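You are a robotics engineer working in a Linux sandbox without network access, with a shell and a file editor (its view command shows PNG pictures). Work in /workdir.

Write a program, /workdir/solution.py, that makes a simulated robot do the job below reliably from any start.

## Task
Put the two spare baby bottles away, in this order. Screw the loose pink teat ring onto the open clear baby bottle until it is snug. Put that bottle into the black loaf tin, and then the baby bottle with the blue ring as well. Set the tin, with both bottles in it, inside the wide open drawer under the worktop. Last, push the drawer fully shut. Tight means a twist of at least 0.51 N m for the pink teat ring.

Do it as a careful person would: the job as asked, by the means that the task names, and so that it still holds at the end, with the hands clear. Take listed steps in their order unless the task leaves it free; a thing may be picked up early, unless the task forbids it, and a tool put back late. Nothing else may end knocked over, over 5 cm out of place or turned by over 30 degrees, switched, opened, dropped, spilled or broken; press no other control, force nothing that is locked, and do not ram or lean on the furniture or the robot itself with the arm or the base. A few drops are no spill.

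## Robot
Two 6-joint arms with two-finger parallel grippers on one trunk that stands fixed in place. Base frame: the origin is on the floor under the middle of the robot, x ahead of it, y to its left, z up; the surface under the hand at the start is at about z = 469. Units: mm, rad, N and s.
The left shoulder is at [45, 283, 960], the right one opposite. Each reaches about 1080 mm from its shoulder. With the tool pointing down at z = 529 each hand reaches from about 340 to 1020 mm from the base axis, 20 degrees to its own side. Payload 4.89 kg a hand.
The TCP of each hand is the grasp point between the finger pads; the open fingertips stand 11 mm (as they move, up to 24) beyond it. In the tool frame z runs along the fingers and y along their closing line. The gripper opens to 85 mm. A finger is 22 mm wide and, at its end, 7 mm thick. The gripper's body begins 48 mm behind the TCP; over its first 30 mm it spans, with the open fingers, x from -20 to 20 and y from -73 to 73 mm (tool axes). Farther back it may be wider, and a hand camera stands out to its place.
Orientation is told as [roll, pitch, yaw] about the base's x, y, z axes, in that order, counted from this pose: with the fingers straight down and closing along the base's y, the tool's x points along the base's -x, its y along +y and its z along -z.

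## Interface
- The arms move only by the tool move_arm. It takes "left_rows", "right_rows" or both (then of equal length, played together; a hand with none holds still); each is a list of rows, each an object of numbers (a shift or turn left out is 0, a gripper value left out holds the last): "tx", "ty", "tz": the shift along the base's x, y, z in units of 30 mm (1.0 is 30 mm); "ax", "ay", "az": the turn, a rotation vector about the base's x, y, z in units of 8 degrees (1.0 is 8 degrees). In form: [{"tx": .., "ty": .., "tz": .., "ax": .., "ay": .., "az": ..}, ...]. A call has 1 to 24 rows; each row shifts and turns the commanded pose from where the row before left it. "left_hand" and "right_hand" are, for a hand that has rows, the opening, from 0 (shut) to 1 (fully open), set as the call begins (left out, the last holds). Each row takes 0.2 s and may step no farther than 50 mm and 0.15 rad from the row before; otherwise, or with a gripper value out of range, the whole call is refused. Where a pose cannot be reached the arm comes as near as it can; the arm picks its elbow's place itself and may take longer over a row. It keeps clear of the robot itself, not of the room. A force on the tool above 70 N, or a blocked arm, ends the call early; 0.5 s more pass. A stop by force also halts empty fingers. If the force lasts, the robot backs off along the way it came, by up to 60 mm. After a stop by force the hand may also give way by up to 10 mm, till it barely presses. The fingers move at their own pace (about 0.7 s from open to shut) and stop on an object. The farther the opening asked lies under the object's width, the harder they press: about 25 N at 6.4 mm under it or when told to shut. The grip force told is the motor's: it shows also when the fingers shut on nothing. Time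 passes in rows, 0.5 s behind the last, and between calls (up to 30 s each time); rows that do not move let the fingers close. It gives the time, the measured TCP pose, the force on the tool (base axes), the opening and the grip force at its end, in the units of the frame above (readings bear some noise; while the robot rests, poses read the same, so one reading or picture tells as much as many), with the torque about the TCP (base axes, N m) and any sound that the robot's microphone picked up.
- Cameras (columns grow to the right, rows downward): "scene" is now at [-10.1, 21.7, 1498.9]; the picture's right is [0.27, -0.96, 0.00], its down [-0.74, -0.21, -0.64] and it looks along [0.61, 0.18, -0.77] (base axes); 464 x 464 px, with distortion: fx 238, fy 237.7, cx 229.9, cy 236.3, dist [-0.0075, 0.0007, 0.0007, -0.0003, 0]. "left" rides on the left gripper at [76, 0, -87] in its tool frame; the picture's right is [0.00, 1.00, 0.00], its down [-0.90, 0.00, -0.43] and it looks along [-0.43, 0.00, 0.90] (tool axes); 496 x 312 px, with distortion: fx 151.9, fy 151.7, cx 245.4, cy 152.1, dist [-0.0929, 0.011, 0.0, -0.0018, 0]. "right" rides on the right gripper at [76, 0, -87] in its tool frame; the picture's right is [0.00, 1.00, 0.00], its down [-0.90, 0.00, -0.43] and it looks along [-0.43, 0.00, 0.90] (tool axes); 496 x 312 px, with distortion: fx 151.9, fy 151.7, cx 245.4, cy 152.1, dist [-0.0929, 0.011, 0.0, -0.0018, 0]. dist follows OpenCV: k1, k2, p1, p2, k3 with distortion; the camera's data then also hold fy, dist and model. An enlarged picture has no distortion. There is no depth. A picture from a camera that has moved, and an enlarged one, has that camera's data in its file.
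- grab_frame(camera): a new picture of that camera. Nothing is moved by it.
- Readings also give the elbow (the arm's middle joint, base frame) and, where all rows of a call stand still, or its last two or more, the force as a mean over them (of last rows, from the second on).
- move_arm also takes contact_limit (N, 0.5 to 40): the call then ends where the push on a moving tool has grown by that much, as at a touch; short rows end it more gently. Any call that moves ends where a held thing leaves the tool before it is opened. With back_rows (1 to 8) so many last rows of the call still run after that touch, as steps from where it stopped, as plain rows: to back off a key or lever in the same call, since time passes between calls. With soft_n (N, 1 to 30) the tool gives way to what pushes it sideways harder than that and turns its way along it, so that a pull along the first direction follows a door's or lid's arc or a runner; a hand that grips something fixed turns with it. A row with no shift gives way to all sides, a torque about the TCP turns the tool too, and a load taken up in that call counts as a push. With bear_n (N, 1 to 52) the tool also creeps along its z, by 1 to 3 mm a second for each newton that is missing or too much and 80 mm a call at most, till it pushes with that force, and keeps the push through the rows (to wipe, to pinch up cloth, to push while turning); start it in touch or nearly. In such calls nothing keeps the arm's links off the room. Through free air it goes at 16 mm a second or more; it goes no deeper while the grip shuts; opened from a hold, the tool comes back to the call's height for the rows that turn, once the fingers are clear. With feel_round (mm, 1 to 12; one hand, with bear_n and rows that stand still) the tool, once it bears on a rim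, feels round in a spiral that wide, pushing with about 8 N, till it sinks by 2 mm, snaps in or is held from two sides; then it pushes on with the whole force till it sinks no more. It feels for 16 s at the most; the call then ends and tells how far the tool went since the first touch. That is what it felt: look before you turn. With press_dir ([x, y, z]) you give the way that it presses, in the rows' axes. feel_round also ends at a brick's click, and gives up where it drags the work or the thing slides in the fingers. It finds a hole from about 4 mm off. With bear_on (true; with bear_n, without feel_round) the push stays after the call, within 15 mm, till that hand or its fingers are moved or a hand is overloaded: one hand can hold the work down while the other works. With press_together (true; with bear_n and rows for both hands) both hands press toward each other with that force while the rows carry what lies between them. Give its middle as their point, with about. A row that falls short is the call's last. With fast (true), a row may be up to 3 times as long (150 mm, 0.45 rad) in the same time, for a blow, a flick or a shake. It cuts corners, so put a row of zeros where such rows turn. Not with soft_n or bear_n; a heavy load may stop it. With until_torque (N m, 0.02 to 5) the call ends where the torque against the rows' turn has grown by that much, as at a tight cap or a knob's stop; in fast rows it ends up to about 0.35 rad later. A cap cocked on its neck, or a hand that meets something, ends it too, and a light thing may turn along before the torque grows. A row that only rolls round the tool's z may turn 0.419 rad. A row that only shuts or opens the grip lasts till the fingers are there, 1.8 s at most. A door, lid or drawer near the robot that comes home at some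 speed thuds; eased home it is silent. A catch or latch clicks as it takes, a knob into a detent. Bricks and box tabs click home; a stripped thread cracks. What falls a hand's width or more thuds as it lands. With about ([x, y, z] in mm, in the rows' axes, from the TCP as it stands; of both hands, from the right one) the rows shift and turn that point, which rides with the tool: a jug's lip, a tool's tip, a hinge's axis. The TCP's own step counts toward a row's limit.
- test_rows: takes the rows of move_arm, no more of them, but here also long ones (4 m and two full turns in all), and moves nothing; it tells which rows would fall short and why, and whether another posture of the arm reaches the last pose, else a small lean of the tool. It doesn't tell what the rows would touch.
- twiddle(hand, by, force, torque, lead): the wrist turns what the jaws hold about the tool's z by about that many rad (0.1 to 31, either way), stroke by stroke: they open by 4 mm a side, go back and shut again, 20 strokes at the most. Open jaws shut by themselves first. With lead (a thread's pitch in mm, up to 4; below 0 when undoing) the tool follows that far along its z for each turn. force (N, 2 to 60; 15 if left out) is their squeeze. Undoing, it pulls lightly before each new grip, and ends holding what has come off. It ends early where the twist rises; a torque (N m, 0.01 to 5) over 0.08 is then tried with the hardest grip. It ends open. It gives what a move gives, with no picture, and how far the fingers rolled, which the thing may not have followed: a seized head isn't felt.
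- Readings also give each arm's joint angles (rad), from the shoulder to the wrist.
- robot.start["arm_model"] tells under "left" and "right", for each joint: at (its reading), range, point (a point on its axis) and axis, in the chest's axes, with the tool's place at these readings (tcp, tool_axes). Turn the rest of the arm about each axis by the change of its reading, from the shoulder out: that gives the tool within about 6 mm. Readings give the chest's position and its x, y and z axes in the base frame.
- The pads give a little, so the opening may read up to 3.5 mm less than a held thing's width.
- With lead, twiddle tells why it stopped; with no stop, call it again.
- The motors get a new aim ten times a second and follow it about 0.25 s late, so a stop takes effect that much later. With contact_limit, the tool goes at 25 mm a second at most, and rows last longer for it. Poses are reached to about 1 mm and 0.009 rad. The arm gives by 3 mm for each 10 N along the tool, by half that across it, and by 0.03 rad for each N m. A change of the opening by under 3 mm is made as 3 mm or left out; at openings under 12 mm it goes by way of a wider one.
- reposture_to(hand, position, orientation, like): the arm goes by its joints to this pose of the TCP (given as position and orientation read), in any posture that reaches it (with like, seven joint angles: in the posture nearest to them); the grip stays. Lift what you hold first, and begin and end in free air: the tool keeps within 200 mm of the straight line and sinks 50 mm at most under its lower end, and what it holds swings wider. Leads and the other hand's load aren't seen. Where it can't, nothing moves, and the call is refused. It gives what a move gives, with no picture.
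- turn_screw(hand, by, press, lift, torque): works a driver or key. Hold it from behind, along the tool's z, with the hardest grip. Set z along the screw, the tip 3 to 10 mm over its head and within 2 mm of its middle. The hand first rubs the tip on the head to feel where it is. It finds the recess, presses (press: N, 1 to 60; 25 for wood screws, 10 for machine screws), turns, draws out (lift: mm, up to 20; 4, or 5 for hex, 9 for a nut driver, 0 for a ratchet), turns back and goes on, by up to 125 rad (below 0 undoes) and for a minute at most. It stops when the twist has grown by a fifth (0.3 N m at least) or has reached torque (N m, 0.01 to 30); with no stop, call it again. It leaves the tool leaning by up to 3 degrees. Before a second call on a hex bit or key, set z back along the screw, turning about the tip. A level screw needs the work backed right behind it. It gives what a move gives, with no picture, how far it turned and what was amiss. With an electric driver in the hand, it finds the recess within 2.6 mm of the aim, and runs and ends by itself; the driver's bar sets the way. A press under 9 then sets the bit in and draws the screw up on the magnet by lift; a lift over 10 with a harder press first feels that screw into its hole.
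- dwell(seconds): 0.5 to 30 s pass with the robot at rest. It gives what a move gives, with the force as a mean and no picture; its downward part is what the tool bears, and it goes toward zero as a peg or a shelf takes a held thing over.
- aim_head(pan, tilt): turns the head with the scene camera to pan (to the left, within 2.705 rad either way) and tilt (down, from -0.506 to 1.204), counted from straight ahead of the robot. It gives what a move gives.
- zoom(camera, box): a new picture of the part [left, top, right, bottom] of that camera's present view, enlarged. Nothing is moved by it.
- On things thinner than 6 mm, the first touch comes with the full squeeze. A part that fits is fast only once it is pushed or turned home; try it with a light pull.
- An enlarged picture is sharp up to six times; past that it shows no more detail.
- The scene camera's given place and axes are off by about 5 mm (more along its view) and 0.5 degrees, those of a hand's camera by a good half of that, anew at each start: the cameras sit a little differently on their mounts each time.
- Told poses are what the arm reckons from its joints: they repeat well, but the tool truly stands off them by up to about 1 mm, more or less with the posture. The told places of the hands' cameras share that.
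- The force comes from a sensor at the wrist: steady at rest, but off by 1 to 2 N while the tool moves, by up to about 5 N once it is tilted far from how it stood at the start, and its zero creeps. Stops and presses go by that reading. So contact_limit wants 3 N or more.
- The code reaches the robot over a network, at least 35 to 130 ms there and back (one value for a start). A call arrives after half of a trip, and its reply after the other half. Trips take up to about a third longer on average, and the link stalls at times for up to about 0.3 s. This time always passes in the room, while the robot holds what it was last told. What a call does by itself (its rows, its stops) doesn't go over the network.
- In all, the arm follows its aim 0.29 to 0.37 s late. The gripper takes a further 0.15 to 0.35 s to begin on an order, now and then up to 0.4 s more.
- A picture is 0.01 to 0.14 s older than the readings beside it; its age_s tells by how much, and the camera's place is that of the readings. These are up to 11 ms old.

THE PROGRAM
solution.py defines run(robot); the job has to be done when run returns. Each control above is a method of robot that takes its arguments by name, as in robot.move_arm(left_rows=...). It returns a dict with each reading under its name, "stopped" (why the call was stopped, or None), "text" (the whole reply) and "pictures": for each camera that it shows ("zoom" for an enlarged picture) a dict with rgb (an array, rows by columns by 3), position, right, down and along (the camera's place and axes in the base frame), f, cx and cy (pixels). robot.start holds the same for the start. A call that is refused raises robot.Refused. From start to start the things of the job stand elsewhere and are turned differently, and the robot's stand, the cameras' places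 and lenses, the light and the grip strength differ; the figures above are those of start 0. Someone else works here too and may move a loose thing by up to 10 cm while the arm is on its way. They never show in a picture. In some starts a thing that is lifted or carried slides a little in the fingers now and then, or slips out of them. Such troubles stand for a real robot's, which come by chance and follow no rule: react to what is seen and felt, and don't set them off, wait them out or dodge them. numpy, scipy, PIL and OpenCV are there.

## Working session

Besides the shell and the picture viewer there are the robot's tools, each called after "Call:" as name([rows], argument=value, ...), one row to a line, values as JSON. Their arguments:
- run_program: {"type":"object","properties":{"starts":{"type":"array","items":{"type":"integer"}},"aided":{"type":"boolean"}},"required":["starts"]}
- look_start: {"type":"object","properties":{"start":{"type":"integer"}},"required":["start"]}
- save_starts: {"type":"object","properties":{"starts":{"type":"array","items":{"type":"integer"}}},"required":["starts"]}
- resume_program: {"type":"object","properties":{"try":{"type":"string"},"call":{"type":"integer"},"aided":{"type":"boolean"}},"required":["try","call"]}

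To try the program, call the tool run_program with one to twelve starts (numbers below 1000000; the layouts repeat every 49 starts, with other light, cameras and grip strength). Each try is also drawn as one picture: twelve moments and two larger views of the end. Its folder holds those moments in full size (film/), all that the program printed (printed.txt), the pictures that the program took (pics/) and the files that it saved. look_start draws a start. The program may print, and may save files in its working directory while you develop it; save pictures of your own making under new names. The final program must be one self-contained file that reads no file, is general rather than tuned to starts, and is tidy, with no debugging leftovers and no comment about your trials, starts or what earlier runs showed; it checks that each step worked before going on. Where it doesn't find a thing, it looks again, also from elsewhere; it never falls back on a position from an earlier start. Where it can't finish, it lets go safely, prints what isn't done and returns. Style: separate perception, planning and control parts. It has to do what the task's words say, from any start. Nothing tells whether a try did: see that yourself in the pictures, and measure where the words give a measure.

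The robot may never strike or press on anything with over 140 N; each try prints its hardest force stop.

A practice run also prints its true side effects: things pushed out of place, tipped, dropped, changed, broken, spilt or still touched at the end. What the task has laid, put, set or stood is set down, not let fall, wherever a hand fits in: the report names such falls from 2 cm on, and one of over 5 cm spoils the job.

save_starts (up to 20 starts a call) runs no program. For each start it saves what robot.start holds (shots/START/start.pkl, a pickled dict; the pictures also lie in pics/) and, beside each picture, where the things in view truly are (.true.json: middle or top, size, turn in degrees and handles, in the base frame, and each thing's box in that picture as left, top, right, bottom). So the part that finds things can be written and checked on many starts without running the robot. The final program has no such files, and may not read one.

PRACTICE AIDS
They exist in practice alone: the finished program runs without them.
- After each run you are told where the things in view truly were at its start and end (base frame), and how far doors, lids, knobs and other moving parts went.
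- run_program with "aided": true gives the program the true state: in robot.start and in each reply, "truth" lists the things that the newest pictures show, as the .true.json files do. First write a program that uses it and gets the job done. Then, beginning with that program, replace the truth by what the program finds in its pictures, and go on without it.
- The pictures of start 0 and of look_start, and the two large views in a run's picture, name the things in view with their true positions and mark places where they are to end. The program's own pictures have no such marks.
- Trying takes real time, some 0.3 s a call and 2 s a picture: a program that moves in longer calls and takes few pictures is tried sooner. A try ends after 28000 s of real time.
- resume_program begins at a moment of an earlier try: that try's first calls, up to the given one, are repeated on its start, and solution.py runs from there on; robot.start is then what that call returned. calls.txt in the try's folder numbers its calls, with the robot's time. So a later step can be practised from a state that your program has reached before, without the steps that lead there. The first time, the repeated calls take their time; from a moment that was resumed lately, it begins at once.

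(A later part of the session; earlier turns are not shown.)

View /workdir/view/a.png

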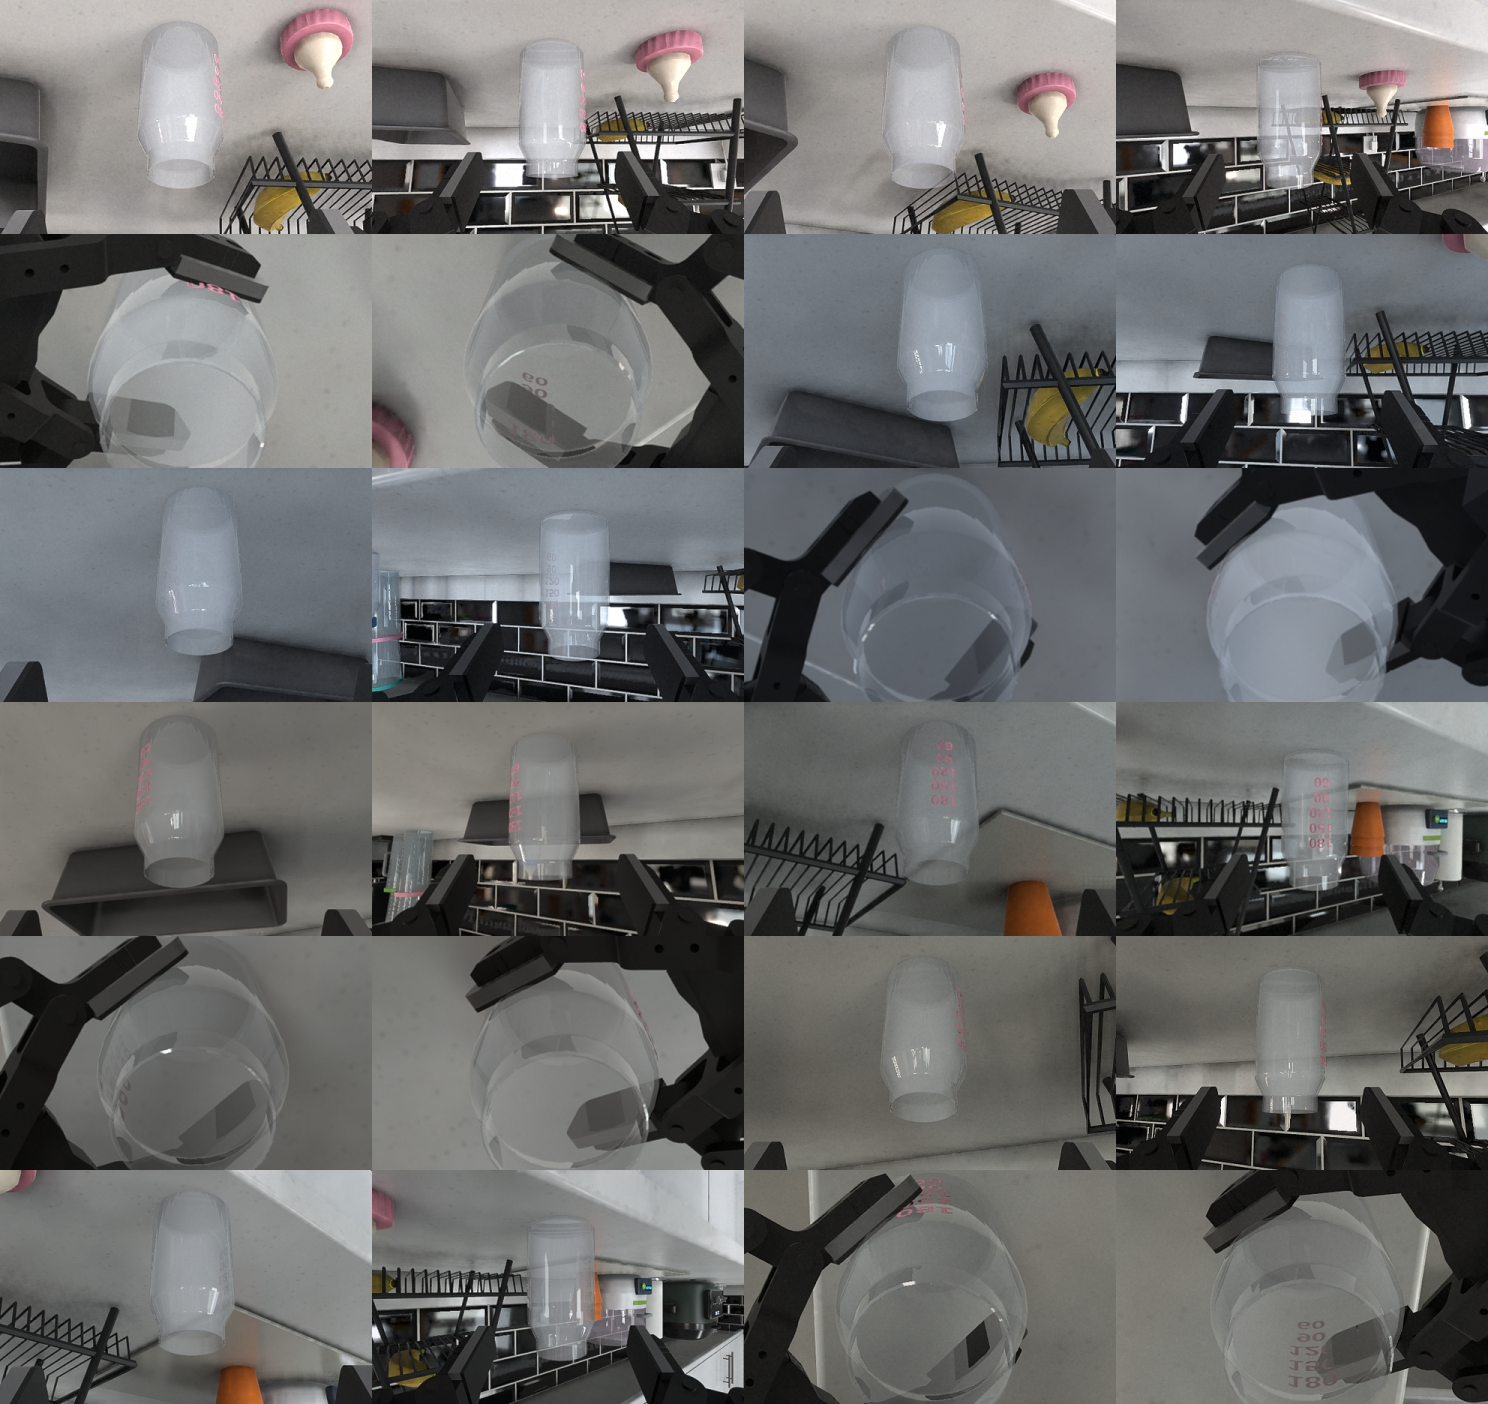

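```bash
cd /workdir; ls; wc -l src/*; cat build.sh
```

```text
__pycache__
build.sh
cam.py
data.py
fake.py
fakeall.sh
mont.py
mp.py
pics
prof.py
runs
sec.py
sec2.py
shots
solution.py
src
start0
t_d.py
t_kin.py
t_plan.py
t_plate.py
t_why.py
tab.py
view
  1523 src/_truth_v1.py
   152 src/a_model.py
   105 src/b_kin.py
    80 src/c_camera.py
    49 src/c_scene.py
   635 src/d_plan.py
    28 src/e1.py
    27 src/e2.py
    17 src/e3.py
    13 src/e4.py
    15 src/e5.py
    16 src/e6.py
   262 src/e_ctrl.py
   170 src/f_job.py
    68 src/x_lib.py
    78 src/z_truth.py
  3238 total
#!/bin/bash
# build.sh truth|real
cd /workdir/src
if [ "$1" = truth ]; then cat a_model.py b_kin.py c_scene.py c_camera.py d_plan.py e_ctrl.py f_job.py z_truth.py > ../solution.py
elif [ "$1" = dev ]; then cat a_model.py b_kin.py c_scene.py c_camera.py c_see.py d_plan.py e_ctrl.py f_job.py z_dev.py > ../solution.py
else cat a_model.py b_kin.py c_scene.py c_camera.py c_see.py d_plan.py e_ctrl.py f_job.py > ../solution.py; fi
python3 -m py_compile ../solution.py
```

```bash
cd /workdir; cat src/a_model.py src/c_scene.py src/c_camera.py
```

```text
"""Put two baby bottles away: screw the pink ring on, stand both bottles in the loaf tin,
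set the tin in the open drawer and push the drawer shut.

Parts: known sizes, geometry, kinematics, perception, planning, control, the job.
Units are mm, rad, N and s; poses are 4 x 4 matrices in the base frame, often in batches.
"""
import copy
import math
from dataclasses import dataclass, field, replace

import cv2
import numpy as np
from scipy.spatial.transform import Rotation, Slerp

# ======================================================================================
# Known sizes
# ======================================================================================

# The fitted kitchen, in the room frame: the origin lies under the middle of the open
# drawer, u points into the cupboards and v to the left. Where it stands is found by sight.
WORKTOP_Z = 910.0
WORKTOP_EDGE_U = 146.0
WALL_U = 740.0
FRONTS_U = 161.0
WALL_CUPBOARD_U, WALL_CUPBOARD_Z = 390.0, 1350.0
UPPER_HANDLE_U, UPPER_HANDLE_Z, UPPER_HANDLE_HALF = 124.0, 791.0, 262.0
DRAWER_FLOOR_Z = 469.0
DRAWER_TOP_Z = 710.0
DRAWER_HALF = 400.0
DRAWER_BACK_U = 210.0
PANEL_OUT_U, PANEL_IN_U, PANEL_HALF = -259.0, -241.0, 505.0
HANDLE_U, HANDLE_Z, HANDLE_HALF = -296.0, 568.0, 250.0
DRAWER_TRAVEL = FRONTS_U - PANEL_OUT_U

# The things. Heights count from a thing's foot.
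BOTTLE_RADIUS, BOTTLE_HEIGHT, NECK_RADIUS = 29.5, 112.0, 21.5
BAND_RADIUS, BAND_HEIGHT, RING_HEIGHT = 26.0, 15.0, 51.0
RING_TIGHT_Z = 101.5           # foot of a ring that is screwed home
RING_SEATED_Z = 104.0          # foot of a ring that has dropped over the neck
TIN_HALF, TIN_FOOT_HALF, TIN_HEIGHT = (125.0, 65.0), (108.0, 48.0), 70.0
TIN_FLOOR_Z = 4.0
TIN_FLANGE = 6.5
TIN_SLOT = 62.0                # the bottles stand this far from the tin's middle
WEIGHT_OF_TIN = 4.5

SNUG_TORQUE = 0.51

OPEN, RING, PINK, BLUE, TIN = "open bottle", "pink ring", "pink bottle", "blue bottle", "loaf tin"
HANDS = ("left", "right")


class Setback(Exception):
    """A step did not go as planned; it may be tried again after a new look."""


# ======================================================================================
# Geometry
# ======================================================================================

UP = np.array([0.0, 0.0, 1.0])


def vec(x, y, z):
    return np.stack(np.broadcast_arrays(x, y, z), -1).astype(float)


def length(v):
    return np.sqrt(dot(v, v))


def unit(v):
    return v / np.maximum(length(v), 1e-9)[..., None]


def dot(a, b):
    return np.einsum("...i,...i->...", a, b)


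def wrap(angle):
    return (angle + math.pi) % (2 * math.pi) - math.pi


def combinations(*axes):
    """Every combination of the given values, as one flat array for each axis."""
    return [a.ravel() for a in np.meshgrid(*axes, indexing="ij")]


def from_axes(position, x, z):
    position, x, z = np.broadcast_arrays(position, x, z)
    pose = np.zeros(position.shape[:-1] + (4, 4))
    pose[..., :3, :] = np.stack([x, np.cross(z, x), z, position], -1)
    pose[..., 3, 3] = 1.0
    return pose


def frame(position, yaw=0.0):
    """An upright frame."""
    return from_axes(position, vec(np.cos(yaw), np.sin(yaw), 0.0), UP)


def tool_frame(position, heading, pitch, side=1):
    """A tool pose with a level closing line; side 1 has the camera below, -1 above."""
    ahead = vec(np.cos(heading), np.sin(heading), 0.0)
    cos, sin = np.cos(pitch)[..., None], np.sin(pitch)[..., None]
    x = -(sin * ahead + cos * UP) * np.asarray(side)[..., None]
    return from_axes(position, x, cos * ahead - sin * UP)


def origin(pose):
    return pose[..., :3, 3]


def yaw_of(pose):
    return np.arctan2(pose[..., 1, 0], pose[..., 0, 0])


def shifted(pose, shift):
    return frame(shift) @ pose


def backed(pose, distance):
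    """The tool drawn back along its fingers."""
    return shifted(pose, -np.asarray(distance)[..., None] * pose[..., :3, 2])


def turned(pose, point, angle):
    """The pose turned about the vertical through a point."""
    return frame(point, angle) @ frame(-np.asarray(point)) @ pose


def placed(pose, points):
    """Points (..., K, 3) given in the pose's axes, in the outer frame."""
    return points @ np.swapaxes(pose[..., :3, :3], -1, -2) + origin(pose)[..., None, :]


def local(pose, points):
    """Points of the outer frame, in the axes of one pose."""
    return (points - origin(pose)) @ pose[:3, :3]


def turn_between(a, b):
    return Rotation.from_matrix(b[..., :3, :3] @ np.swapaxes(a[..., :3, :3], -1, -2)).as_rotvec()


def straight(a, b, count):
    """Evenly spaced poses from a to b, both included."""
    share = np.linspace(0.0, 1.0, count)[:, None]
    poses = frame(origin(a) + share * (origin(b) - origin(a)))
    poses[:, :3, :3] = Rotation.from_rotvec(share * turn_between(a, b)).as_matrix() @ a[:3, :3]
    return poses


# ======================================================================================
# Perception
# ======================================================================================

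class Clutter:
    """Whatever else stands on the worktop, as a map in the room frame; all of it counts as tall."""

    CELL = 5.0
    CORNER = np.array([WORKTOP_EDGE_U - 250, -1500.0])
    SHAPE = (180, 560)
    TOP_Z = WORKTOP_Z + 400

    def __init__(self, room, taken=None):
        self.room = room
        free = np.ones(self.SHAPE, np.uint8) if taken is None else (~taken).astype(np.uint8)
        self.gap = np.minimum(cv2.distanceTransform(free, cv2.DIST_L2, 5) * self.CELL, 1000.0)

    @classmethod
    def cells(cls):
        """The cells' places (u, v)."""
        return np.moveaxis(np.indices(cls.SHAPE), 0, -1) * cls.CELL + cls.CORNER

    def distance(self, points):
        cell = np.rint((local(self.room, points)[..., :2] - self.CORNER) / self.CELL).astype(int)
        cell = np.clip(cell, 0, np.array(self.SHAPE) - 1)
        above = np.maximum(np.maximum(points[..., 2] - self.TOP_Z, WORKTOP_Z - points[..., 2]), 0)
        return np.hypot(self.gap[cell[..., 0], cell[..., 1]], above)


@dataclass
class Scene:
    """What is known of the room: its frame, the clutter, the things' poses, the drawer's travel."""
    room: np.ndarray
    clutter: Clutter
    things: dict = field(default_factory=dict)
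    pushed: float = 0.0

    def over_tin(self, pose):
        if TIN not in self.things:
            return False
        return bool((np.abs(local(self.things[TIN], origin(pose))[:2]) < TIN_HALF).all())

    def in_tin(self, name):
        return name in self.things and self.over_tin(self.things[name])

    def in_drawer(self, name):
        return name in self.things and self.things[name][2, 3] < DRAWER_TOP_Z


class Picture:
    """One picture with its camera's pose (x right, y down, z along the view) and lens."""

    def __init__(self, camera, data, mount, robot):
        self.camera, self.rgb, self.robot = camera, np.asarray(data["rgb"]), robot
        self.told = from_axes(np.array(data["position"]), unit(np.array(data["right"])), unit(np.array(data["along"])))
        self.pose = self.told @ mount
        self.focal = np.array([data["f"], data.get("fy", data["f"])], float)
        self.centre = np.array([data["cx"], data["cy"]], float)
        self.dist = np.zeros(5) if data.get("dist") is None else np.array(data["dist"], float)
        self.size = np.array(self.rgb.shape[1::-1])

    def project(self, points):
        """Pixels (column, row) of points; NaN for points that are not before the lens."""
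        seen = local(self.pose, points)
        with np.errstate(invalid="ignore", divide="ignore"):
            flat = seen[..., :2] / seen[..., 2:]
        squared = dot(flat, flat)
        flat = np.where(((seen[..., 2] > 5) & (squared < 9))[..., None], flat, np.nan)
        if self.dist.any():
            k1, k2, p1, p2, _ = self.dist
            x, y = flat[..., 0], flat[..., 1]
            flat = (flat * (1 + k1 * squared + k2 * squared ** 2)[..., None]
                    + np.stack([2 * p1 * x * y + p2 * (squared + 2 * x * x), p1 * (squared + 2 * y * y) + 2 * p2 * x * y], -1))
        return self.centre + self.focal * flat

    def rays(self, pixels):
        """Unit directions of the lines of sight through pixels."""
        lens = np.array([[self.focal[0], 0, self.centre[0]], [0, self.focal[1], self.centre[1]], [0, 0, 1]])
        flat = cv2.undistortPointsIter(np.reshape(pixels, (-1, 1, 2)).astype(float), lens, self.dist, None, None,
                                       (cv2.TERM_CRITERIA_COUNT, 20, 0)).reshape(np.shape(pixels))
        return unit(vec(flat[..., 0], flat[..., 1], 1.0)) @ self.pose[:3, :3].T

    def meet(self, pixels, z):
        """Where the lines of sight through pixels come down to a height."""
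        rays = self.rays(pixels)
        return origin(self.pose) + rays * ((z - self.pose[2, 3]) / np.minimum(rays[..., 2], -1e-3))[..., None]


class Cameras:
    """Takes pictures, and keeps what has been learnt of how the cameras sit on their mounts."""

    def __init__(self, body):
        self.body = body
        self.mounts = {camera: np.eye(4) for camera in ("scene",) + HANDS}
        self.first = [self._picture(camera, data) for camera, data in body.robot.start["pictures"].items()]
        self.plain = {picture.camera: picture for picture in self.first}
        self.in_tool = {hand: np.linalg.inv(body.pose(hand)) @ self.plain[hand].told for hand in HANDS}

    def _picture(self, camera, data):
        robot = {hand: (self.body.joints(hand), self.body.opening(hand)) for hand in HANDS}
        return Picture(camera, data, self.mounts[camera], robot)

    def whole(self, camera):
        self.plain[camera] = self._picture(camera, self.body.call("grab_frame", camera=camera)["pictures"][camera])
        return self.plain[camera]

    def aim_head(self, target):
        """Turn the head toward a point and take a whole picture."""
        sight = target - origin(self.plain["scene"].pose)
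        tilt = math.atan2(-sight[2], length(sight[:2]))
        self.body.call("aim_head", pan=math.atan2(sight[1], sight[0]), tilt=float(np.clip(tilt, -0.5, 1.2)))
        return self.whole("scene")

    def close_up(self, camera, points):
        """An enlarged picture of the part of a camera's view that holds the points, or None."""
        view = copy.copy(self.plain[camera])
        if camera in HANDS:
            view.told = self.body.pose(camera) @ self.in_tool[camera]
        view.pose = view.told @ self.mounts[camera]
        pixels = view.project(points)
        pixels = np.clip(pixels[np.isfinite(pixels[:, 0])], 0, view.size)
        if len(pixels) == 0 or np.ptp(pixels, axis=0).min() < 3:
            return None
        half = view.size / 2 * np.clip((np.ptp(pixels, axis=0) / view.size).max(), 1 / 6, 0.8)
        middle = np.clip((pixels.min(0) + pixels.max(0)) / 2, half, view.size - 1 - half)
        reply = self.body.call("zoom", camera=camera, box=[int(edge) for edge in np.r_[middle - half, middle + half]])
        return self._picture(camera, reply["pictures"]["zoom"])
```

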